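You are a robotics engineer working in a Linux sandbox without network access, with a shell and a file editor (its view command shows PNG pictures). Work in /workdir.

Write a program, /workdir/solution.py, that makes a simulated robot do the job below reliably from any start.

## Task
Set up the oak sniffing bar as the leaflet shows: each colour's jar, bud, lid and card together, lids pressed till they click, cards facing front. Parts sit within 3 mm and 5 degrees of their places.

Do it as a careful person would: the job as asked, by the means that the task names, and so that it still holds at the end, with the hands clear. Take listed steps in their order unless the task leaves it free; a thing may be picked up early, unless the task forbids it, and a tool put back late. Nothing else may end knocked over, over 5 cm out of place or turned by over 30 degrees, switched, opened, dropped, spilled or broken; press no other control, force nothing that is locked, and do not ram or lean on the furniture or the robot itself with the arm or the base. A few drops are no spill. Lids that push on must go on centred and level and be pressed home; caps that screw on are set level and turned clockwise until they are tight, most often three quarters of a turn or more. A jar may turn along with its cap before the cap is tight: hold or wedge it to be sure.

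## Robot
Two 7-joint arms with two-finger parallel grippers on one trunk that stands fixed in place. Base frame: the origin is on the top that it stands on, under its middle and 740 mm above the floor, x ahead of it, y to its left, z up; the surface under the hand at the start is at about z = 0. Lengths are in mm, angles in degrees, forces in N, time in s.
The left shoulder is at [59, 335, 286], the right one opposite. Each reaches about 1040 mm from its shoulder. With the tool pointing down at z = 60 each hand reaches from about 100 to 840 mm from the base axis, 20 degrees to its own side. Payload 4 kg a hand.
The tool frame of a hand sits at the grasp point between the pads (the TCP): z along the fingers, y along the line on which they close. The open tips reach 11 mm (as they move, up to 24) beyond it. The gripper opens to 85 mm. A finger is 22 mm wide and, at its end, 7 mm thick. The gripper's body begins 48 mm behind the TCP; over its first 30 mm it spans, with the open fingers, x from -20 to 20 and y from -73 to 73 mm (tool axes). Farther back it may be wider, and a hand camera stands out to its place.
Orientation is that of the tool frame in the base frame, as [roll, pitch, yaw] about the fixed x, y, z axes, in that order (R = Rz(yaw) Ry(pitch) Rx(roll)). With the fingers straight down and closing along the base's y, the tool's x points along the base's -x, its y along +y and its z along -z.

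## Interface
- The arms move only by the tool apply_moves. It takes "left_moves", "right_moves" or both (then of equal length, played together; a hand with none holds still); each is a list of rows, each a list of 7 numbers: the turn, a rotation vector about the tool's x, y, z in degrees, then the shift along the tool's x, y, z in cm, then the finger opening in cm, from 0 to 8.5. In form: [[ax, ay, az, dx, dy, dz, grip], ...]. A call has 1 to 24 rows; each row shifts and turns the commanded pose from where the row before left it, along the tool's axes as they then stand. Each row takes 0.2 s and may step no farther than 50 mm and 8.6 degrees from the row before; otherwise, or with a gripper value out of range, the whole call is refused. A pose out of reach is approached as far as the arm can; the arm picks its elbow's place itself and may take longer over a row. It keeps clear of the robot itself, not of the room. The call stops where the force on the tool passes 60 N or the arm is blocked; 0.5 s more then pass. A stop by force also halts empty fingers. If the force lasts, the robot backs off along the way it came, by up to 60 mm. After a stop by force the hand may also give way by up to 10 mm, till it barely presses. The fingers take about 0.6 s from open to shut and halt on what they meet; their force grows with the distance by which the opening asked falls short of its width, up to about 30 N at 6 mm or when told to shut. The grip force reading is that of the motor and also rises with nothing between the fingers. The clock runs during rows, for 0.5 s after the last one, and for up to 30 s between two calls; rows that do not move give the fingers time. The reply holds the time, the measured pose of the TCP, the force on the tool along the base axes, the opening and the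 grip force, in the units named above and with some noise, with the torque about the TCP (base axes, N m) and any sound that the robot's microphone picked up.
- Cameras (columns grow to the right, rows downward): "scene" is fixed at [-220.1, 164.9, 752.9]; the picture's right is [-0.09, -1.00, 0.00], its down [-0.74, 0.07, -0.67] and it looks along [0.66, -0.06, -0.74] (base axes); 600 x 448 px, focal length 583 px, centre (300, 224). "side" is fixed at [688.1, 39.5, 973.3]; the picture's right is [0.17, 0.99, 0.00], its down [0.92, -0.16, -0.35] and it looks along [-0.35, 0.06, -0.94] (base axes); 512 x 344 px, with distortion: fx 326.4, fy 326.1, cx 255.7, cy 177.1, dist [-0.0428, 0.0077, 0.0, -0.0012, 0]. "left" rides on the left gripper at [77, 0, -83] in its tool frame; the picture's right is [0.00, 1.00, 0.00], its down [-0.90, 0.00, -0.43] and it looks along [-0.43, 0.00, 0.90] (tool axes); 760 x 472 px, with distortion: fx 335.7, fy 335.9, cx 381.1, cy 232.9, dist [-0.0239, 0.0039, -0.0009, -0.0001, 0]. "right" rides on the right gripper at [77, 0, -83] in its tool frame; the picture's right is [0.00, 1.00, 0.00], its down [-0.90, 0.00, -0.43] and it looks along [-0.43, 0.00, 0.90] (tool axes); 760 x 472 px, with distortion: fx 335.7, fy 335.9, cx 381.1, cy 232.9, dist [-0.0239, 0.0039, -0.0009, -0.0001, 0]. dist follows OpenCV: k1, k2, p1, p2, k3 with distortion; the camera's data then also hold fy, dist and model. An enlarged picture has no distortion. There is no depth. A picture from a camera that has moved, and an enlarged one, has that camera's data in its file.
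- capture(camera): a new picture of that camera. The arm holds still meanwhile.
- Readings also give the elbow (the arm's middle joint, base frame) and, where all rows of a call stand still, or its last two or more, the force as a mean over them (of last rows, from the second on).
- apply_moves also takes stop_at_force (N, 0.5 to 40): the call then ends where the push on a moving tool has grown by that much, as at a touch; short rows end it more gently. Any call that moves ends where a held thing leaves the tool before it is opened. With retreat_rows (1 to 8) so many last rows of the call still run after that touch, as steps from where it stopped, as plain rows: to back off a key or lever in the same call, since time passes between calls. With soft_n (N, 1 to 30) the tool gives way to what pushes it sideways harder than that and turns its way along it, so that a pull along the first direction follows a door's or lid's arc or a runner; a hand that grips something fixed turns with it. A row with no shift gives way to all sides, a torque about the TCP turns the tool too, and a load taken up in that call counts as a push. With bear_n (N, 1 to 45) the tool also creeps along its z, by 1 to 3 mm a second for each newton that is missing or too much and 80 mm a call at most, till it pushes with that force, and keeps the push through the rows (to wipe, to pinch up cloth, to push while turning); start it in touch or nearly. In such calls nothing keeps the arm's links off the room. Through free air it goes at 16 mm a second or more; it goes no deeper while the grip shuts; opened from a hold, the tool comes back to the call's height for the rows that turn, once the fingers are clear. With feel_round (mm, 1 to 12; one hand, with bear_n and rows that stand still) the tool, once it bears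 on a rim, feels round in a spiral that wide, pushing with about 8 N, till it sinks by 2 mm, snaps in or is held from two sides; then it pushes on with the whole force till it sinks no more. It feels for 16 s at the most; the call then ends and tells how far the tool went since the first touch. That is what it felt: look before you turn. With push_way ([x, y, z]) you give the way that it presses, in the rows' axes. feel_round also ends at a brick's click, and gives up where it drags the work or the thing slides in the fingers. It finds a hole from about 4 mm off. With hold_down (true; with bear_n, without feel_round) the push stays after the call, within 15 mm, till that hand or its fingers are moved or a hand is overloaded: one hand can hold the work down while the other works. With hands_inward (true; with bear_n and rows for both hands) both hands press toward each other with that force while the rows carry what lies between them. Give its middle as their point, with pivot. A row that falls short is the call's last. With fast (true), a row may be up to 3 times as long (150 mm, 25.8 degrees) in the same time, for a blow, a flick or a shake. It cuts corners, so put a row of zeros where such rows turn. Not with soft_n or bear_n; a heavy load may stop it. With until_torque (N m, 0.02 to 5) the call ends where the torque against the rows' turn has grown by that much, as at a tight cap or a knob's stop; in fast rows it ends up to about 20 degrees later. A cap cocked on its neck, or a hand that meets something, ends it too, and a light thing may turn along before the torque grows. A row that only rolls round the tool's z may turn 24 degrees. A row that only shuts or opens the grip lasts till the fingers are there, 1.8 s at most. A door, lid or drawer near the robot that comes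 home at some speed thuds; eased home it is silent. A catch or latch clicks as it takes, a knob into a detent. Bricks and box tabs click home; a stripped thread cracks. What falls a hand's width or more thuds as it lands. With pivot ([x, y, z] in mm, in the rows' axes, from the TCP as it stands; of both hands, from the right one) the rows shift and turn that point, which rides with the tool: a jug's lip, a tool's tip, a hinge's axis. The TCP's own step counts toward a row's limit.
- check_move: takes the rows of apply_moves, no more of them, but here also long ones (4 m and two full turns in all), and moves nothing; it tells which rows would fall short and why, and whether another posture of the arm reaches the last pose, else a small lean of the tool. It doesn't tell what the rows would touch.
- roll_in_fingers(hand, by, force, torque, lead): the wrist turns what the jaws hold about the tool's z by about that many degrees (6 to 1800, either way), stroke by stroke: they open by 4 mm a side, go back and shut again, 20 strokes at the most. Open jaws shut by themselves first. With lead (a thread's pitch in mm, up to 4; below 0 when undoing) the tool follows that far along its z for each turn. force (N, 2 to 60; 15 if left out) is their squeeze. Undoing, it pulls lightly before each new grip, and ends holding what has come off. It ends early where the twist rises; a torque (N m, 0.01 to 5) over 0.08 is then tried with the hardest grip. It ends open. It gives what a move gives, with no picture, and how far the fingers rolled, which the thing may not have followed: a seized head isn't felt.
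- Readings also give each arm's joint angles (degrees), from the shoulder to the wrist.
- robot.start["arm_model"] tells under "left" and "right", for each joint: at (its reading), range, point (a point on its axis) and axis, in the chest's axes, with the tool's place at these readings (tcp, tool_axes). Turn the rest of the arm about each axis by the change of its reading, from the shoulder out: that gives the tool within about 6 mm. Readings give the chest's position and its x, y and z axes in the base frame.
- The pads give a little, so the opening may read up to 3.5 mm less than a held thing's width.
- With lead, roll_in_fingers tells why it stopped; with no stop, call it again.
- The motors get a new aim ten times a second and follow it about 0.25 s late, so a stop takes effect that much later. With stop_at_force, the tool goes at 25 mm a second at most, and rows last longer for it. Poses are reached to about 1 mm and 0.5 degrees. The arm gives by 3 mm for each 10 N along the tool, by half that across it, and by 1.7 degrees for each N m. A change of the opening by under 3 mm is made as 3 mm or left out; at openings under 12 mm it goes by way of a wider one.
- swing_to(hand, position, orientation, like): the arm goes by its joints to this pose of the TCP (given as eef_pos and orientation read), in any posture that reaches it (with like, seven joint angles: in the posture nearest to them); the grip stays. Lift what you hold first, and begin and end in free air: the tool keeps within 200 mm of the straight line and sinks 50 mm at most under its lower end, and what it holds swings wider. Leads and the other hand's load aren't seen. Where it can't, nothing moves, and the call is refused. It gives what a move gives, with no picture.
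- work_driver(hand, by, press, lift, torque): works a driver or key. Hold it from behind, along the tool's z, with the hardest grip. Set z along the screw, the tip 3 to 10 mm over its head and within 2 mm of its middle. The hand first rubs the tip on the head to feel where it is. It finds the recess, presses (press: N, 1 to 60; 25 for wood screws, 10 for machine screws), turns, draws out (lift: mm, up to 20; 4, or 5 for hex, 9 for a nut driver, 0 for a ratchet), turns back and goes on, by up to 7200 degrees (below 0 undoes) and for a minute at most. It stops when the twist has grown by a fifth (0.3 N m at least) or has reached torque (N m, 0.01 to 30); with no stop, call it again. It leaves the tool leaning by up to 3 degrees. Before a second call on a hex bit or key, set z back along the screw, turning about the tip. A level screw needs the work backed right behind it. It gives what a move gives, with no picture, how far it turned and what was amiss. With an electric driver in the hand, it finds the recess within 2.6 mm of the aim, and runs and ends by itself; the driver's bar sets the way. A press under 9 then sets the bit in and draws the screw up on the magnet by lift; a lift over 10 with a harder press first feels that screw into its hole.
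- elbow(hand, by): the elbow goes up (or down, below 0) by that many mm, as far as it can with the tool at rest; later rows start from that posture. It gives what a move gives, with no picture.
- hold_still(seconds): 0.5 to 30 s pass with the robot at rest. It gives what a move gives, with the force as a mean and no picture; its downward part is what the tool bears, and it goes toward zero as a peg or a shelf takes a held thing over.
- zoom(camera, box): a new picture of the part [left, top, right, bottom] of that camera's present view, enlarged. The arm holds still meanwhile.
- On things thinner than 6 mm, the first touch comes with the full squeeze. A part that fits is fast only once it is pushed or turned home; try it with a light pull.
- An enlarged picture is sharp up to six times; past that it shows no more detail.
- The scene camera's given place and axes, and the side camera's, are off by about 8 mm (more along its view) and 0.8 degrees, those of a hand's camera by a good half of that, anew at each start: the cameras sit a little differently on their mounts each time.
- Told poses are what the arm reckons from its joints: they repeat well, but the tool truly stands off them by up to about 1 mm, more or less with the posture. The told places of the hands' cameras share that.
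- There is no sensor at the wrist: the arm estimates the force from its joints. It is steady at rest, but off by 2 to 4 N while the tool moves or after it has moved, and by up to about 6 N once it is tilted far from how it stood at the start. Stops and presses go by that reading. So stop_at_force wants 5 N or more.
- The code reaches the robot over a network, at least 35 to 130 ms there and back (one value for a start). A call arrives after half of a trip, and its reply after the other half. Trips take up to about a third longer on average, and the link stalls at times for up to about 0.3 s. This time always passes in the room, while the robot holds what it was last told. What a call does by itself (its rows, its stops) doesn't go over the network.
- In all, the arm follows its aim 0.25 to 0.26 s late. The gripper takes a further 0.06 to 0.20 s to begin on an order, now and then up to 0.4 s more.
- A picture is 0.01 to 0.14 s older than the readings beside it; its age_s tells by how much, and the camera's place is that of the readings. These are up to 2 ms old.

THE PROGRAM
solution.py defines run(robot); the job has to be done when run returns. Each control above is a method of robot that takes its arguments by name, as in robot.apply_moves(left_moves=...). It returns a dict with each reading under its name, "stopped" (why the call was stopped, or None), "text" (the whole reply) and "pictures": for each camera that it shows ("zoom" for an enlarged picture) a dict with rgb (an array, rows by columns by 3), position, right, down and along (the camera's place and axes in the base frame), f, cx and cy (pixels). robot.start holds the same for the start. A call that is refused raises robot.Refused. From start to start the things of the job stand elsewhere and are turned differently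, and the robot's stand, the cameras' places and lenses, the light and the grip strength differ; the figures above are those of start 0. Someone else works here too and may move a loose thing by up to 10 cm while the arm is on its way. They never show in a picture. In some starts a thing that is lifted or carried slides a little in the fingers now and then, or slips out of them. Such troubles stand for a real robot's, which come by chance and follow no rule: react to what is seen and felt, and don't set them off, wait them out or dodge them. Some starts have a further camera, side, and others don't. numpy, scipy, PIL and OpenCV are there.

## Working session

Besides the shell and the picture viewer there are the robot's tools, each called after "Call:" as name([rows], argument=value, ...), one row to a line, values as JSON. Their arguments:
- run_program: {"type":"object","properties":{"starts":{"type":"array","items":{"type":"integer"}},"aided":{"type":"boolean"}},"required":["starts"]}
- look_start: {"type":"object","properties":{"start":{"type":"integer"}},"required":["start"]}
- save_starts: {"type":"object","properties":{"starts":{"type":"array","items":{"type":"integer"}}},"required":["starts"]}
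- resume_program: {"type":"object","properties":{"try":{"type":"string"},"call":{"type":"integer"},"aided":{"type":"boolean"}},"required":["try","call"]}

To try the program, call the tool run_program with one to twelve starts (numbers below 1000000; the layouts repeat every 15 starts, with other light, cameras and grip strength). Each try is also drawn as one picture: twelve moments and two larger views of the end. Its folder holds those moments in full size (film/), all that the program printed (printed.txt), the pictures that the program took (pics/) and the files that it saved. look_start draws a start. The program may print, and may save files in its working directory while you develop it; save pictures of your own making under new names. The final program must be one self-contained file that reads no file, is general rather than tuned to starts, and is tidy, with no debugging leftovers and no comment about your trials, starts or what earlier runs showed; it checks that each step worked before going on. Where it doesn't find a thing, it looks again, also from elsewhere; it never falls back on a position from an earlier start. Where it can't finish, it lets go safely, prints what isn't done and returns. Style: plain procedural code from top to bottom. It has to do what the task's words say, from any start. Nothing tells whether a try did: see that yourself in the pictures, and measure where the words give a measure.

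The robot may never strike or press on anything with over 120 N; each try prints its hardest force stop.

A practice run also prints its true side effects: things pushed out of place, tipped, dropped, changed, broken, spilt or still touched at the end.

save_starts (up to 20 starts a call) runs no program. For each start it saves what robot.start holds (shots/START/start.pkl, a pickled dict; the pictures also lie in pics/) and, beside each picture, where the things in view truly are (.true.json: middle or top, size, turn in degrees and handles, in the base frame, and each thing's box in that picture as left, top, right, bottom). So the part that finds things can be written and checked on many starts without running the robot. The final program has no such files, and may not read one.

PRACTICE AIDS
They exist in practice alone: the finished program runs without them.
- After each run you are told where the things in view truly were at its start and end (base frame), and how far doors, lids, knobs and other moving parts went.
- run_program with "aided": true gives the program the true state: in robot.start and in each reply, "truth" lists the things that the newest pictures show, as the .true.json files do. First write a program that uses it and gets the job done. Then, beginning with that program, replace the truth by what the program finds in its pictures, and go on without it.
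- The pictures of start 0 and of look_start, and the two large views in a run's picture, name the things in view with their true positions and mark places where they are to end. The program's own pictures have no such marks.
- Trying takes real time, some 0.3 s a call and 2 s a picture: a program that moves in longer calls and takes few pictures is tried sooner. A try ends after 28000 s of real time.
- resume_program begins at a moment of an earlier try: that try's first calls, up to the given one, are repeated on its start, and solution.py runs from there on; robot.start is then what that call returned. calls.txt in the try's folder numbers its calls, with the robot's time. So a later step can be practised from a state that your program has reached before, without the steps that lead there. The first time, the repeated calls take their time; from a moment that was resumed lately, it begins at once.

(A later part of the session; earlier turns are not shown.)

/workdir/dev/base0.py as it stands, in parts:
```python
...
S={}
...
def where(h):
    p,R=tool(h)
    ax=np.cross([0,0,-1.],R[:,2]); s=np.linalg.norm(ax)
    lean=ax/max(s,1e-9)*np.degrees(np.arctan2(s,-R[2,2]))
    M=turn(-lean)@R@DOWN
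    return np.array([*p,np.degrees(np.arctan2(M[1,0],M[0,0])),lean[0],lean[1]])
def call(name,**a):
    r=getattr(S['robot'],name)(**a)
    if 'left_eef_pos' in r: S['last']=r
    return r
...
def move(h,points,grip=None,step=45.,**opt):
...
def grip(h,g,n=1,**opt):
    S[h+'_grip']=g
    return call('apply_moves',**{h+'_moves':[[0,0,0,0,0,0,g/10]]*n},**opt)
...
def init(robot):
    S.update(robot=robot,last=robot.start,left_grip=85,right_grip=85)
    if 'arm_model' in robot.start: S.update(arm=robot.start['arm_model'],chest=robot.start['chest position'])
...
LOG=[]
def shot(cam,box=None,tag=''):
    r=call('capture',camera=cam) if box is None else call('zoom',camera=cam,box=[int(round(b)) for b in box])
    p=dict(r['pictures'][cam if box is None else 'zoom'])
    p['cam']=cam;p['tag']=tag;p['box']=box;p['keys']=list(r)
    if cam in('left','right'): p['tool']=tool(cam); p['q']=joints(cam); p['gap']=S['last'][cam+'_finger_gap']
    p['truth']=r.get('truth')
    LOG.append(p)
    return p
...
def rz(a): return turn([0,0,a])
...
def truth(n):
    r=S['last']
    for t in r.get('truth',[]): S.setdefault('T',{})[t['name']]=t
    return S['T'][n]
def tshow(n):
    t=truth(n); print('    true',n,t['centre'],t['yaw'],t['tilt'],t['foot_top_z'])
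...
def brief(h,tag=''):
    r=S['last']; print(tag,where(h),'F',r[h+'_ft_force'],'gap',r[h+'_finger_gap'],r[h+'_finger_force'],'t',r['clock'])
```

Call:
run_program(starts=[7], aided=true)

```text
start 7: the program ran to its end; ended at 173 s after 120 calls; force stops 0; side effects: none; picture: runs/010_start7/film.png
truly, at the start (base frame, mm): oak jar bar middle [442.0, 55.0, 14.0], turned -76.0 degrees; green sniffing jar middle [206.0, 356.0, 26.0], turned -114.0 degrees; green bud middle [259.0, -323.0, 14.0], turned -6.0 degrees; green name card middle [500.0, -216.0, 63.0], turned -76.0 degrees; orange sniffing jar middle [403.0, 293.0, 26.0], turned -96.0 degrees; orange bud middle [252.0, -228.0, 14.0], turned 8.0 degrees; orange name card middle [537.0, -207.0, 63.0], turned -76.0 degrees; purple sniffing jar middle [292.0, 244.0, 26.0], turned -84.0 degrees; purple bud middle [255.0, -275.0, 14.0], turned 22.0 degrees; purple name card middle [463.0, -225.0, 63.0], turned -76.0 degrees; green lens lid middle [491.0, 287.0, 8.0], turned -85.0 degrees; orange lens lid middle [348.0, 370.0, 8.0], turned -76.0 degrees; purple lens lid middle [552.0, 377.0, 8.0], turned -113.0 degrees; leaflet middle [695.0, 92.0, 133.0], turned -87.0 degrees; card holder middle [499.0, -216.0, 13.0], turned -76.0 degrees; sample tray middle [255.0, -276.0, 4.0], turned -86.0 degrees
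truly, at the end (base frame, mm): oak jar bar middle [442.0, 55.0, 14.0], turned -76.0 degrees; green sniffing jar middle [206.0, 356.0, 26.0], turned -114.0 degrees; green bud middle [259.0, -323.0, 14.0], turned -6.0 degrees; green name card middle [500.0, -216.0, 63.0], turned -76.0 degrees; orange sniffing jar middle [435.0, 53.0, 41.0], turned -94.0 degrees; orange bud middle [252.0, -228.0, 14.0], turned 8.0 degrees; orange name card middle [487.0, 66.0, 72.0], turned -76.0 degrees; purple sniffing jar middle [458.0, -41.0, 41.0], turned -87.0 degrees; purple bud middle [255.0, -275.0, 14.0], turned 22.0 degrees; purple name card middle [502.0, -30.0, 72.0], turned -76.0 degrees; green lens lid middle [491.0, 287.0, 8.0], turned -85.0 degrees; orange lens lid middle [435.0, 53.0, 69.0], turned -70.0 degrees; purple lens lid middle [458.0, -41.0, 69.0], turned -116.0 degrees; leaflet middle [695.0, 92.0, 133.0], turned -87.0 degrees; card holder middle [501.0, -216.0, 13.0], turned -76.0 degrees
27.1 t 151.4
    true purple name card [464.0, -225.0, 63.0] -76.0 0 [5.0, 120.0]
lift [ 463.2  -225.1   144.9   -76.      0.1     0.02] F [1.8, 0.6, -0.2] gap 2.8 26.7 t 152.5
    true purple name card [464.0, -225.0, 92.0] -76.0 0 [35.0, 150.0]
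above [505.2  -27.4  141.7  -76.    -0.27  -0.17] F [1.2, -1.2, -1.3] gap 2.8 27.1 t 155.2
    true purple name card [506.0, -27.0, 89.0] -76.0 0 [31.0, 147.0]
STOP stopped in row 8 (right hand): the force on the tool changed by as much as was asked; the commanded pose now lies on the row's line, as far along as the tool got
down [505.3  -28.6  125.2  -76.    -0.29  -0.07] F [-0.7, -1.1, 0.4] gap 2.8 26.3 t 157.6
     {'stopped': "stopped in row 8 (right hand): the force on the tool changed by as much as was asked; the commanded pose now lies on the row's line, as far along as the tool got", 'stopped in row 8 (right hand)': "the force on the tool changed by as much as was asked; the commanded pose now lies on the row's line, as far along as the tool got"}
    true purple name card [506.0, -28.0, 73.0] -76.0 0 [15.0, 130.0]
    true purple name card [502.0, -30.0, 72.0] -76.0 5 [15.0, 130.0]
    true oak jar bar [442.0, 55.0, 14.0] -76.0 0 [0.0, 27.0]
grip [ 537.   -206.5   115.    -75.8     0.17    0.15] F [0.0, -1.3, 1.0] gap 2.8 26.7 t 164.0
    true orange name card [538.0, -207.0, 63.0] -76.0 0 [5.0, 120.0]
lift [ 537.1  -206.7   145.4   -76.4    -0.17   -0.14] F [1.9, 0.3, 1.6] gap 2.8 26.6 t 165.3
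    true orange name card [538.0, -207.0, 93.0] -76.0 1 [35.0, 151.0]
above [481.3   63.6  143.3  -75.9    0.24  -0.15] F [0.6, -1.0, -0.5] gap 2.8 26.8 t 168.4
    true orange name card [482.0, 64.0, 91.0] -76.0 0 [33.0, 148.0]
STOP stopped in row 9 (right hand): the force on the tool changed by as much as was asked; the commanded pose now lies on the row's line, as far along as the tool got
down [482.4   64.6  124.8  -76.     0.12   0.34] F [0.9, 0.2, 0.9] gap 2.8 27.0 t 170.8
     {'stopped': "stopped in row 9 (right hand): the force on the tool changed by as much as was asked; the commanded pose now lies on the row's line, as far along as the tool got", 'stopped in row 9 (right hand)': "the force on the tool changed by as much as was asked; the commanded pose now lies on the row's line, as far along as the tool got"}
    true orange name card [483.0, 65.0, 73.0] -76.0 0 [15.0, 130.0]
    true orange name card [487.0, 66.0, 72.0] -76.0 5 [15.0, 130.0]
    true oak jar bar [442.0, 55.0, 14.0] -76.0 0 [0.0, 27.0]
```

```bash
cd /workdir; head -96 runs/010_start7/printed.txt | grep -v "{'stopped': \"stopped in" | grep -v "{'stopped': None}" | cut -c1-230 | sed 's/the force on the tool changed by as much as was asked; the commanded pose now lies on the row.s line, as far along as the tool got/FORCE/' | head -80
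```

```text
grip [292.7  244.1   44.6  136.9   -0.28  -0.01] F [0.4, -0.5, 0.0] gap 50.0 31.8 t 24.5
    true purple sniffing jar [292.0, 245.0, 26.0] -84.0 0 [0.0, 52.0]
above [457.1  -41.1   77.8  137.     0.07  -0.07] F [0.9, 1.3, -1.4] gap 50.0 31.8 t 27.4
    true purple sniffing jar [457.0, -40.0, 59.0] -84.0 0 [33.0, 85.0]
STOP stopped in row 9 (left hand): FORCE
down [457.2  -39.5   59.9  137.     0.07  -0.07] F [-0.7, 0.5, 1.4] gap 50.0 31.8 t 29.8
    true purple sniffing jar [457.0, -39.0, 41.0] -84.0 0 [15.0, 67.0]
    true purple sniffing jar [457.0, -39.0, 41.0] -84.0 0 [15.0, 67.0]
grip [403.3 292.9  45.4 143.4   0.1   0.3] F [-0.5, 0.6, 0.9] gap 49.6 31.3 t 36.9
    true orange sniffing jar [403.0, 293.0, 26.0] -96.0 0 [0.0, 52.0]
above [434.7   52.4   77.4  143.3    0.04  -0.28] F [-0.8, 2.0, 0.4] gap 49.6 31.7 t 39.4
    true orange sniffing jar [434.0, 53.0, 58.0] -96.0 1 [32.0, 84.0]
STOP stopped in row 9 (left hand): FORCE
down [433.8   52.5   60.4  143.3   -0.06  -0.08] F [-1.0, -0.1, 0.2] gap 49.6 31.5 t 41.8
    true orange sniffing jar [434.0, 53.0, 41.0] -96.0 0 [15.0, 67.0]
    true orange sniffing jar [434.0, 53.0, 41.0] -96.0 0 [15.0, 67.0]
grip 30 [ 257.4  -274.9    86.1  -158.1    -0.15    0.37] F [0.3, -0.5, 0.3] gap 29.6 0.0 t 55.7
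grip 26 [ 257.3  -274.9    86.1  -158.1    -0.15    0.37] F [0.1, -0.5, 0.4] gap 25.6 0.0 t 56.9
grip 23 [ 257.3  -274.9    86.1  -158.1    -0.15    0.37] F [0.4, -0.5, 0.3] gap 22.8 0.0 t 58.2
grip 20 [ 257.3  -274.9    86.   -158.1    -0.15    0.37] F [0.3, -0.4, 0.6] gap 19.6 0.1 t 59.4
grip 17 [ 257.3  -274.9    86.   -158.1    -0.15    0.37] F [0.1, -0.5, 0.3] gap 16.8 0.1 t 60.6
grip [ 257.3  -274.9    86.   -158.1    -0.15    0.37] F [0.3, -0.6, 0.3] gap 16.8 0.1 t 61.4
    true purple bud [255.0, -275.0, 14.0] 22.0 0 [4.0, 23.0]
above [456.7  -39.5   99.3  -75.9   -0.32   0.02] F [0.9, 0.5, -0.5] gap 16.8 0.0 t 64.9
    true purple bud [255.0, -275.0, 14.0] 22.0 0 [4.0, 23.0]
STOP stopped in row 9 (right hand): FORCE
down [456.7  -39.5   80.6  -75.9   -0.22   0.05] F [-0.3, -1.2, 0.6] gap 15.9 0.0 t 67.3
    true purple bud [255.0, -275.0, 14.0] 22.0 0 [4.0, 23.0]
open [457.   -39.9   81.9  -76.     0.24   0.27] F [-0.3, -0.6, 3.5] gap 19.6 0.2 t 68.6
    true purple bud [255.0, -275.0, 14.0] 22.0 0 [4.0, 23.0]
    true purple sniffing jar [457.0, -40.0, 41.0] -84.0 0 [15.0, 67.0]
grip 30 [ 253.5  -227.     60.2  -171.8    -0.11    0.08] F [0.8, 0.1, 0.3] gap 30.0 0.1 t 77.9
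grip 26 [ 253.5  -227.     60.2  -171.8    -0.1    -0.01] F [0.9, 0.3, 0.1] gap 26.0 0.0 t 79.1
grip 23 [ 253.5  -227.     60.2  -171.8    -0.11    0.08] F [0.8, 0.2, 0.2] gap 22.8 0.1 t 80.3
grip 20 [ 253.5  -227.     60.1  -171.8    -0.11    0.08] F [0.7, 0.2, 0.2] gap 20.0 0.0 t 81.1
grip 17 [ 253.5  -227.     60.1  -171.8    -0.11    0.08] F [0.6, 0.2, 0.3] gap 16.8 0.0 t 82.3
grip 14 [ 253.5  -227.     60.1  -171.8    -0.11    0.08] F [0.7, 0.2, 0.1] gap 14.0 0.1 t 83.6
grip [ 253.5  -227.     60.1  -171.8    -0.11    0.08] F [0.9, 0.1, 0.2] gap 0.0 25.7 t 84.7
    true orange bud [252.0, -228.0, 14.0] 8.0 0 [4.0, 23.0]
above [434.3   53.2  100.4  -76.1    0.12  -0.07] F [1.8, -0.4, -0.5] gap 0.0 25.5 t 88.7
    true orange bud [252.0, -228.0, 14.0] 8.0 0 [4.0, 23.0]
STOP stopped in row 17 (right hand): FORCE
down [434.1   52.7   58.4  -76.1    0.22  -0.05] F [1.2, -0.6, 1.0] gap 0.0 25.6 t 92.8
    true orange bud [252.0, -228.0, 14.0] 8.0 0 [4.0, 23.0]
open [434.3   52.7   58.6  -76.1    0.22  -0.05] F [1.9, -0.9, 1.2] gap 4.0 0.0 t 93.7
    true orange bud [252.0, -228.0, 14.0] 8.0 0 [4.0, 23.0]
    true orange sniffing jar [433.0, 53.0, 41.0] -96.0 0 [15.0, 67.0]
grip [551.4  378.7   23.2  137.1    0.01  -0.14] F [0.4, -0.6, 0.7] gap 56.0 31.3 t 106.3
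    true purple lens lid [553.0, 378.0, 8.0] -113.0 0 [0.0, 16.0]
above [455.   -40.5   96.   137.    -0.36   0.06] F [-0.9, 0.7, 0.6] gap 56.0 31.2 t 109.8
    true purple lens lid [456.0, -41.0, 81.0] -113.0 0 [73.0, 89.0]
STOP stopped in row 7 (left hand): FORCE
down [457.1  -40.3   85.4  137.    -0.28  -0.01] F [-0.4, 1.2, 1.9] gap 56.0 31.4 t 111.8
    true purple lens lid [458.0, -41.0, 70.0] -113.0 1 [62.0, 79.0]
bear 10 [457.4  -40.4   85.   137.    -0.28  -0.15] F [-1.9, 4.2, 10.3] gap 56.0 32.1 t 114.0
    true purple lens lid [458.0, -41.0, 70.0] -113.0 0 [62.0, 78.0]
bear 20 [456.9  -40.3   83.5  137.    -0.06  -0.36] F [-3.1, 5.8, 19.8] gap 56.0 32.4 t 116.1
     {'stopped': None, 'heard': 'snap'}
    true purple lens lid [458.0, -41.0, 69.0] -113.0 1 [61.0, 77.0]
bear 30 [459.4  -42.3   68.1  137.2   -0.4   -0.58] F [-1.9, 1.9, 21.5] gap 55.5 30.9 t 118.3
    true purple lens lid [458.0, -41.0, 69.0] -114.0 0 [61.0, 77.0]
bear 40 [460.6  -43.4   47.   137.1   -0.48  -0.51] F [-5.9, 6.7, 40.5] gap 56.4 29.6 t 120.4
    true purple lens lid [458.0, -41.0, 69.0] -116.0 0 [61.0, 77.0]
bear 45 [460.7  -43.4   46.9  137.1   -0.48  -0.51] F [-7.1, 8.0, 45.8] gap 56.4 29.5 t 122.5
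    true purple lens lid [458.0, -41.0, 69.0] -116.0 0 [61.0, 77.0]
    true purple lens lid [458.0, -41.0, 69.0] -116.0 0 [61.0, 77.0]
grip [347.8  369.4   23.   143.5   -0.02   0.14] F [-0.2, -0.1, -0.2] gap 55.5 31.6 t 132.9
    true orange lens lid [347.0, 370.0, 8.0] -76.0 0 [0.0, 16.0]
above [434.4   52.3   95.3  143.5   -0.14  -0.02] F [0.4, 0.4, 1.4] gap 55.5 31.5 t 135.9
    true orange lens lid [434.0, 53.0, 81.0] -76.0 0 [72.0, 89.0]
STOP stopped in row 7 (left hand): FORCE
down [434.4   52.7   85.2  143.5   -0.14  -0.02] F [0.5, 0.6, 2.1] gap 55.5 31.8 t 137.9
    true orange lens lid [434.0, 53.0, 70.0] -76.0 0 [62.0, 78.0]
bear 45 [437.8  50.2  51.9 143.3  -0.4  -0.7] F [0.1, -0.3, 21.0] gap 56.0 30.1 t 140.1
     {'stopped': None, 'heard': 'snap'}
    true orange lens lid [435.0, 53.0, 69.0] -70.0 0 [61.0, 77.0]
    true orange lens lid [435.0, 53.0, 69.0] -70.0 0 [61.0, 77.0]
grip [ 463.5  -225.2   115.2   -76.      0.07    0.12] F [-0.2, 0.2, 1.9] gap 2.8 27.1 t 151.4
    true purple name card [464.0, -225.0, 63.0] -76.0 0 [5.0, 120.0]
lift [ 463.2  -225.1   144.9   -76.      0.1     0.02] F [1.8, 0.6, -0.2] gap 2.8 26.7 t 152.5
```

```bash
cd /workdir; tail -26 runs/010_start7/calls.txt | head -16; cat > dev/e5.py <<'E'
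def run(robot):
    init(robot); h='right'; n='purple name card'; S['right_grip']=0
    brief(h,'start'); tshow(n)
    w=where(h)
    def watch(tag,k=2):
        for i in range(k):
            call('hold_still',seconds=1.5); t=truth(n); print(tag,t['centre'],t['tilt'],t['foot_top_z'],S['last'][h+'_finger_gap'],where(h)[:3],where(h)[4:])
    watch('held',1)
    grip(h,13); watch('open13')
    grip(h,4.5); watch('close4.5')
    grip(h,13); watch('open13')
    grip(h,4.5); watch('close4.5')
    move(h,[[w[0],w[1],w[2]+35,w[3]]],step=2); watch('up',4)
    grip(h,25); move(h,[[w[0],w[1],w[2]+70,w[3]]]); shot(h,[270,130,490,290]); watch('away')
E
cat dev/base0.py dev/e5.py > solution.py
```

```text
95 143.1 s zoom
96 145.2 s apply_moves
97 149.0 s apply_moves
98 149.1 s capture
99 150.2 s apply_moves
100 151.4 s apply_moves
101 152.5 s apply_moves
102 155.2 s apply_moves
103 155.3 s capture
104 155.4 s zoom
105 157.6 s apply_moves
106 158.7 s apply_moves
107 159.8 s apply_moves
108 159.9 s capture
109 161.6 s apply_moves
110 161.7 s capture
```

Call:
resume_program(try="runs/010_start7", call=105, aided=true)

```text
start 7: the program ran to its end; ended at 199 s after 23 calls; force stops 0; side effects: none; picture: runs/011_start7/film.png
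truly, at the start (base frame, mm): oak jar bar middle [442.0, 55.0, 14.0], turned -76.0 degrees; green sniffing jar middle [206.0, 356.0, 26.0], turned -114.0 degrees; green bud middle [259.0, -323.0, 14.0], turned -6.0 degrees; green name card middle [500.0, -216.0, 63.0], turned -76.0 degrees; orange sniffing jar middle [403.0, 293.0, 26.0], turned -96.0 degrees; orange bud middle [252.0, -228.0, 14.0], turned 8.0 degrees; orange name card middle [537.0, -207.0, 63.0], turned -76.0 degrees; purple sniffing jar middle [292.0, 244.0, 26.0], turned -84.0 degrees; purple bud middle [255.0, -275.0, 14.0], turned 22.0 degrees; purple name card middle [463.0, -225.0, 63.0], turned -76.0 degrees; green lens lid middle [491.0, 287.0, 8.0], turned -85.0 degrees; orange lens lid middle [348.0, 370.0, 8.0], turned -76.0 degrees; purple lens lid middle [552.0, 377.0, 8.0], turned -113.0 degrees; leaflet middle [695.0, 92.0, 133.0], turned -87.0 degrees; card holder middle [499.0, -216.0, 13.0], turned -76.0 degrees; sample tray middle [255.0, -276.0, 4.0], turned -86.0 degrees
truly, at the end (base frame, mm): oak jar bar middle [442.0, 55.0, 14.0], turned -76.0 degrees; green sniffing jar middle [206.0, 356.0, 26.0], turned -114.0 degrees; green bud middle [259.0, -323.0, 14.0], turned -6.0 degrees; green name card middle [500.0, -216.0, 63.0], turned -76.0 degrees; orange sniffing jar middle [435.0, 53.0, 41.0], turned -94.0 degrees; orange bud middle [252.0, -228.0, 14.0], turned 8.0 degrees; orange name card middle [537.0, -207.0, 63.0], turned -76.0 degrees; purple sniffing jar middle [458.0, -41.0, 41.0], turned -87.0 degrees; purple bud middle [255.0, -275.0, 14.0], turned 22.0 degrees; purple name card middle [510.0, -28.0, 72.0], turned -76.0 degrees; green lens lid middle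 [491.0, 287.0, 8.0], turned -85.0 degrees; orange lens lid middle [435.0, 53.0, 69.0], turned -70.0 degrees; purple lens lid middle [458.0, -41.0, 69.0], turned -116.0 degrees; leaflet middle [695.0, 92.0, 133.0], turned -87.0 degrees; card holder middle [501.0, -216.0, 13.0], turned -76.0 degrees; sample tray middle [255.0, -276.0, 4.0], turned -86.0 degrees
start [505.4  -28.5  125.1  -76.    -0.29  -0.07] F [-0.7, -1.1, 0.4] gap 2.8 26.7 t 157.6
    true purple name card [506.0, -28.0, 73.0] -76.0 0 [15.0, 130.0]
held [506.0, -28.0, 73.0] 0 [15.0, 130.0] 2.8 [505.5 -28.5 125.1] [-0.29 -0.07]
open13 [506.0, -28.0, 73.0] 0 [15.0, 130.0] 12.8 [505.5 -28.6 125.1] [-0.29 -0.07]
open13 [506.0, -28.0, 73.0] 0 [15.0, 130.0] 12.8 [505.5 -28.5 125.1] [-0.29 -0.07]
close4.5 [506.0, -28.0, 73.0] 0 [15.0, 130.0] 4.0 [505.5 -28.5 125.1] [-0.29 -0.07]
close4.5 [506.0, -28.0, 73.0] 0 [15.0, 130.0] 4.0 [505.5 -28.5 125.1] [-0.29 -0.07]
open13 [506.0, -28.0, 73.0] 0 [15.0, 130.0] 12.8 [505.5 -28.5 125.1] [-0.29 -0.07]
open13 [506.0, -28.0, 73.0] 0 [15.0, 130.0] 12.8 [505.5 -28.5 125.1] [-0.29 -0.07]
close4.5 [506.0, -28.0, 73.0] 0 [15.0, 130.0] 4.0 [505.5 -28.5 125. ] [-0.29 -0.07]
close4.5 [506.0, -28.0, 73.0] 0 [15.0, 130.0] 4.0 [505.5 -28.6 125. ] [-0.29 -0.07]
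up [510.0, -28.0, 72.0] 5 [15.0, 130.0] 4.0 [505.2 -29.3 161.3] [0.17 0.15]
up [510.0, -28.0, 72.0] 5 [15.0, 130.0] 4.0 [505.2 -29.3 161.3] [0.17 0.15]
up [510.0, -28.0, 72.0] 5 [15.0, 130.0] 4.0 [505.2 -29.2 161.3] [0.17 0.15]
up [510.0, -28.0, 72.0] 5 [15.0, 130.0] 4.0 [505.2 -29.3 161.3] [0.17 0.15]
away [510.0, -28.0, 72.0] 5 [15.0, 130.0] 24.8 [505.5 -28.8 195.1] [0.17 0.15]
away [510.0, -28.0, 72.0] 5 [15.0, 130.0] 24.8 [505.5 -28.8 195.1] [0.17 0.15]
```

```bash
cd /workdir; cat > dev/e5.py <<'E'
def run(robot):
    init(robot); h='right'; n='purple name card'; S['right_grip']=0
    w=where(h); W=np.array([441.8,54.6,0])+rz(-76.15)@[96,42,0]; y=-76.15
    ey=rz(y)[:,1]
    def st():
        t=truth(n); return '%d(%.0f)'%(t['tilt'],(np.array(t['centre'])-W)@ey)
    for k,(opens,off) in enumerate([((13,28),0),((28,),0),((13,28),0),((28,),0),((13,28),.8),((28,),.8),((13,28),-.8),((28,),-.8),((13,28),1.6),((13,28),-1.6)]):
        line='%s off %.1f: held %s y %.2f lean %s'%(opens,off,st(),(where(h)[:3]-W)@ey,where(h)[4:])
        for g in opens:
            grip(h,g); line+=' open '+st()
        call('hold_still',seconds=1); line+=' wait '+st()
        move(h,[[W[0],W[1],165,y]],step=20); line+=' up '+st()
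        call('hold_still',seconds=8); line+=' later '+st()
        print(line)
        nx=[0,0,0,.8,.8,-.8,-.8,1.6,-1.6,0][k]; P=W+nx*ey
        move(h,[[P[0],P[1],125,y]],step=10); grip(h,0)
E
cat dev/base0.py dev/e5.py > solution.py
```

```text
(no output)
```

Call:
resume_program(try="runs/010_start7", call=105, aided=true)

```text
start 7: the program ran to its end; ended at 312 s after 66 calls; force stops 0; side effects: sb card purple is still touched; picture: runs/012_start7/film.png
truly, at the start (base frame, mm): oak jar bar middle [442.0, 55.0, 14.0], turned -76.0 degrees; green sniffing jar middle [206.0, 356.0, 26.0], turned -114.0 degrees; green bud middle [259.0, -323.0, 14.0], turned -6.0 degrees; green name card middle [500.0, -216.0, 63.0], turned -76.0 degrees; orange sniffing jar middle [403.0, 293.0, 26.0], turned -96.0 degrees; orange bud middle [252.0, -228.0, 14.0], turned 8.0 degrees; orange name card middle [537.0, -207.0, 63.0], turned -76.0 degrees; purple sniffing jar middle [292.0, 244.0, 26.0], turned -84.0 degrees; purple bud middle [255.0, -275.0, 14.0], turned 22.0 degrees; purple name card middle [463.0, -225.0, 63.0], turned -76.0 degrees; green lens lid middle [491.0, 287.0, 8.0], turned -85.0 degrees; orange lens lid middle [348.0, 370.0, 8.0], turned -76.0 degrees; purple lens lid middle [552.0, 377.0, 8.0], turned -113.0 degrees; leaflet middle [695.0, 92.0, 133.0], turned -87.0 degrees; card holder middle [499.0, -216.0, 13.0], turned -76.0 degrees; sample tray middle [255.0, -276.0, 4.0], turned -86.0 degrees
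truly, at the end (base frame, mm): oak jar bar middle [442.0, 55.0, 14.0], turned -76.0 degrees; green sniffing jar middle [206.0, 356.0, 26.0], turned -114.0 degrees; green bud middle [259.0, -323.0, 14.0], turned -6.0 degrees; green name card middle [500.0, -216.0, 63.0], turned -76.0 degrees; orange sniffing jar middle [435.0, 53.0, 41.0], turned -94.0 degrees; orange bud middle [252.0, -228.0, 14.0], turned 8.0 degrees; orange name card middle [537.0, -207.0, 63.0], turned -76.0 degrees; purple sniffing jar middle [458.0, -41.0, 41.0], turned -87.0 degrees; purple bud middle [255.0, -275.0, 14.0], turned 22.0 degrees; purple name card middle [506.0, -28.0, 73.0], turned -76.0 degrees; green lens lid middle [491.0, 287.0, 8.0], turned -85.0 degrees; orange lens lid middle [435.0, 53.0, 69.0], turned -70.0 degrees; purple lens lid middle [458.0, -41.0, 69.0], turned -116.0 degrees; card holder middle [501.0, -216.0, 13.0], turned -76.0 degrees; leaflet middle [695.0, 92.0, 133.0], turned -87.0 degrees; sample tray middle [255.0, -276.0, 4.0], turned -86.0 degrees
(13, 28) off 0.0: held 0(1) y -0.14 lean [-0.29 -0.07] open 3(-3) open 5(-4) wait 5(-4) up 5(-4) later 5(-4)
(28,) off 0.0: held 0(0) y -0.02 lean [0.07 0.12] open 5(-4) wait 5(-4) up 5(-4) later 5(-4)
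(13, 28) off 0.0: held 0(1) y 0.08 lean [-0.17 -0.15] open 2(-2) open 5(-4) wait 5(-4) up 5(-4) later 5(-4)
(28,) off 0.0: held 0(0) y -0.65 lean [0.1  0.02] open 5(-4) wait 5(-4) up 5(-4) later 5(-4)
(13, 28) off 0.8: held 0(1) y 0.29 lean [0.05 0.22] open 1(2) open 1(2) wait 1(2) up 1(2) later 1(2)
(28,) off 0.8: held 0(1) y 0.32 lean [-0.15 -0.24] open 5(4) wait 5(4) up 5(4) later 5(4)
(13, 28) off -0.8: held 0(0) y -0.75 lean [-0.27 -0.17] open 3(3) open 5(4) wait 5(4) up 5(4) later 5(4)
(28,) off -0.8: held 0(-1) y -0.92 lean [0.1  0.02] open 5(-4) wait 5(-4) up 5(-4) later 5(-4)
(13, 28) off 1.6: held 1(2) y 1.00 lean [-0.07  0.29] open 1(2) open 1(2) wait 1(2) up 1(2) later 1(2)
(13, 28) off -1.6: held 1(-1) y -1.55 lean [ 0.36 -0.22] open 3(-3) open 5(-4) wait 5(-4) up 5(-4) later 5(-4)
```

```bash
cd /workdir; cat > dev/e5.py <<'E'
def run(robot):
    init(robot); h='right'; n='purple name card'; S['right_grip']=0
    w=where(h); W=np.array([441.8,54.6,0])+rz(-76.15)@[96,42,0]; y=-76.15
    ey=rz(y)[:,1]
    def st():
        t=truth(n); return '%d(%.0f)'%(t['tilt'],(np.array(t['centre'])-W)@ey)
    offs=[0,0,.8,-.8,1.6,-1.6]*2
    for k,off in enumerate(offs):
        cage=4.5 if k<6 else 5.5
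        line='off %.1f: held %s y %.2f'%(off,st(),(where(h)[:3]-W)@ey)
        grip(h,13); line+=' open '+st()
        grip(h,cage); line+=' cage %.1f '%S['last'][h+'_finger_gap']+st()
        call('hold_still',seconds=1.5); line+=' wait '+st()
        grip(h,28); line+=' open '+st()
        move(h,[[W[0],W[1],165,y]],step=20); line+=' up '+st()
        call('hold_still',seconds=8); line+=' later '+st()
        print(line)
        P=W+offs[(k+1)%12]*ey
        move(h,[[P[0],P[1],125,y]],step=10); grip(h,0)
    grip(h,28); move(h,[[W[0],W[1],165,y]],step=20)
E
cat dev/base0.py dev/e5.py > solution.py
```

```text
(no output)
```

Call:
resume_program(try="runs/010_start7", call=105, aided=true)

```text
start 7: the program ran to its end; ended at 369 s after 98 calls; force stops 0; side effects: none; picture: runs/013_start7/film.png
truly, at the start (base frame, mm): oak jar bar middle [442.0, 55.0, 14.0], turned -76.0 degrees; green sniffing jar middle [206.0, 356.0, 26.0], turned -114.0 degrees; green bud middle [259.0, -323.0, 14.0], turned -6.0 degrees; green name card middle [500.0, -216.0, 63.0], turned -76.0 degrees; orange sniffing jar middle [403.0, 293.0, 26.0], turned -96.0 degrees; orange bud middle [252.0, -228.0, 14.0], turned 8.0 degrees; orange name card middle [537.0, -207.0, 63.0], turned -76.0 degrees; purple sniffing jar middle [292.0, 244.0, 26.0], turned -84.0 degrees; purple bud middle [255.0, -275.0, 14.0], turned 22.0 degrees; purple name card middle [463.0, -225.0, 63.0], turned -76.0 degrees; green lens lid middle [491.0, 287.0, 8.0], turned -85.0 degrees; orange lens lid middle [348.0, 370.0, 8.0], turned -76.0 degrees; purple lens lid middle [552.0, 377.0, 8.0], turned -113.0 degrees; leaflet middle [695.0, 92.0, 133.0], turned -87.0 degrees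; card holder middle [499.0, -216.0, 13.0], turned -76.0 degrees; sample tray middle [255.0, -276.0, 4.0], turned -86.0 degrees
truly, at the end (base frame, mm): oak jar bar middle [442.0, 55.0, 14.0], turned -76.0 degrees; green sniffing jar middle [206.0, 356.0, 26.0], turned -114.0 degrees; green bud middle [259.0, -323.0, 14.0], turned -6.0 degrees; green name card middle [500.0, -216.0, 63.0], turned -76.0 degrees; orange sniffing jar middle [435.0, 53.0, 41.0], turned -94.0 degrees; orange bud middle [252.0, -228.0, 14.0], turned 8.0 degrees; orange name card middle [537.0, -207.0, 63.0], turned -76.0 degrees; purple sniffing jar middle [458.0, -41.0, 41.0], turned -87.0 degrees; purple bud middle [255.0, -275.0, 14.0], turned 22.0 degrees; purple name card middle [502.0, -29.0, 72.0], turned -76.0 degrees; green lens lid middle [491.0, 287.0, 8.0], turned -85.0 degrees; orange lens lid middle [435.0, 53.0, 69.0], turned -70.0 degrees; purple lens lid middle [458.0, -41.0, 69.0], turned -116.0 degrees; leaflet middle [695.0, 92.0, 133.0], turned -87.0 degrees; card holder middle [501.0, -216.0, 13.0], turned -76.0 degrees; sample tray middle [255.0, -276.0, 4.0], turned -86.0 degrees
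off 0.0: held 0(1) y -0.14 open 3(-3) cage 4.0 0(1) wait 0(1) open 5(-4) up 5(-4) later 5(-4)
off 0.0: held 0(1) y -0.09 open 1(-1) cage 4.0 0(1) wait 0(1) open 0(1) up 0(1) later 0(1)
off 0.8: held 0(1) y -0.14 open 3(-3) cage 4.0 0(1) wait 0(1) open 5(5) up 5(5) later 5(5)
off -0.8: held 0(1) y -0.33 open 3(3) cage 4.0 0(-0) wait 0(1) open 5(5) up 5(5) later 5(5)
off 1.6: held 1(2) y 1.21 open 2(-2) cage 4.0 1(2) wait 1(2) open 1(2) up 1(2) later 1(2)
off -1.6: held 0(-1) y -1.18 open 3(-3) cage 4.0 0(1) wait 0(1) open 5(-4) up 5(-4) later 5(-4)
off 0.0: held 0(1) y -0.19 open 3(3) cage 6.0 1(-1) wait 1(-1) open 5(-4) up 5(-4) later 5(-4)
off 0.0: held 0(0) y -0.58 open 0(1) cage 6.0 0(1) wait 0(1) open 0(1) up 0(1) later 0(1)
off 0.8: held 0(1) y 0.34 open 3(3) cage 6.0 0(1) wait 0(-1) open 5(-4) up 5(-4) later 5(-4)
off -0.8: held 0(1) y -0.36 open 3(3) cage 6.0 1(-1) wait 1(-1) open 5(-4) up 5(-4) later 5(-4)
off 1.6: held 0(2) y 0.66 open 3(3) cage 6.0 1(2) wait 2(2) open 5(4) up 5(4) later 5(4)
off -1.6: held 1(-1) y -1.67 open 3(-3) cage 6.0 0(1) wait 2(-2) open 5(-4) up 5(-4) later 5(-4)
```

```bash
cd /workdir; cat > dev/e5.py <<'E'
def run(robot):
    init(robot); h='right'; n='purple name card'; S['right_grip']=0
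    w=where(h); W=np.array([441.8,54.6,0])+rz(-76.15)@[96,42,0]; y=-76.15
    ey=rz(y)[:,1]
    def st():
        t=truth(n); return '%d(%.0f)'%(t['tilt'],(np.array(t['centre'])-W)@ey)
    def film(tag,k):
        for i in range(k): shot(h,[280,140,500,276],tag)
    film('held',1)
    for rep in range(3):
        grip(h,13); film('open',2); a=st()
        grip(h,5.5); film('cage',6); b=st()
        grip(h,13); film('open2',3); print(a,b,st())
        grip(h,0); film('held',1)
    pickle.dump(LOG,open('log.pkl','wb'))
E
cat dev/base0.py dev/e5.py > solution.py
```

```text
(no output)
```

Call:
resume_program(try="runs/010_start7", call=105, aided=true)

```text
start 7: the program ran to its end; ended at 171 s after 49 calls; force stops 0; side effects: sb card purple is still touched; picture: runs/014_start7/film.png
truly, at the start (base frame, mm): oak jar bar middle [442.0, 55.0, 14.0], turned -76.0 degrees; green sniffing jar middle [206.0, 356.0, 26.0], turned -114.0 degrees; green bud middle [259.0, -323.0, 14.0], turned -6.0 degrees; green name card middle [500.0, -216.0, 63.0], turned -76.0 degrees; orange sniffing jar middle [403.0, 293.0, 26.0], turned -96.0 degrees; orange bud middle [252.0, -228.0, 14.0], turned 8.0 degrees; orange name card middle [537.0, -207.0, 63.0], turned -76.0 degrees; purple sniffing jar middle [292.0, 244.0, 26.0], turned -84.0 degrees; purple bud middle [255.0, -275.0, 14.0], turned 22.0 degrees; purple name card middle [463.0, -225.0, 63.0], turned -76.0 degrees; green lens lid middle [491.0, 287.0, 8.0], turned -85.0 degrees; orange lens lid middle [348.0, 370.0, 8.0], turned -76.0 degrees; purple lens lid middle [552.0, 377.0, 8.0], turned -113.0 degrees; leaflet middle [695.0, 92.0, 133.0], turned -87.0 degrees; card holder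 middle [499.0, -216.0, 13.0], turned -76.0 degrees; sample tray middle [255.0, -276.0, 4.0], turned -86.0 degrees
truly, at the end (base frame, mm): oak jar bar middle [442.0, 55.0, 14.0], turned -76.0 degrees; green sniffing jar middle [206.0, 356.0, 26.0], turned -114.0 degrees; green bud middle [259.0, -323.0, 14.0], turned -6.0 degrees; green name card middle [500.0, -216.0, 63.0], turned -76.0 degrees; orange sniffing jar middle [435.0, 53.0, 41.0], turned -94.0 degrees; orange bud middle [252.0, -228.0, 14.0], turned 8.0 degrees; orange name card middle [537.0, -207.0, 63.0], turned -76.0 degrees; purple sniffing jar middle [458.0, -41.0, 41.0], turned -87.0 degrees; purple bud middle [255.0, -275.0, 14.0], turned 22.0 degrees; purple name card middle [506.0, -29.0, 73.0], turned -77.0 degrees; green lens lid middle [491.0, 287.0, 8.0], turned -85.0 degrees; orange lens lid middle [435.0, 53.0, 69.0], turned -70.0 degrees; purple lens lid middle [458.0, -41.0, 69.0], turned -116.0 degrees; card holder middle [501.0, -216.0, 13.0], turned -76.0 degrees; leaflet middle [695.0, 92.0, 133.0], turned -87.0 degrees; sample tray middle [255.0, -276.0, 4.0], turned -86.0 degrees
3(3) 0(-1) 3(-3)
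1(2) 0(1) 3(-3)
3(-3) 1(2) 3(-3)
```

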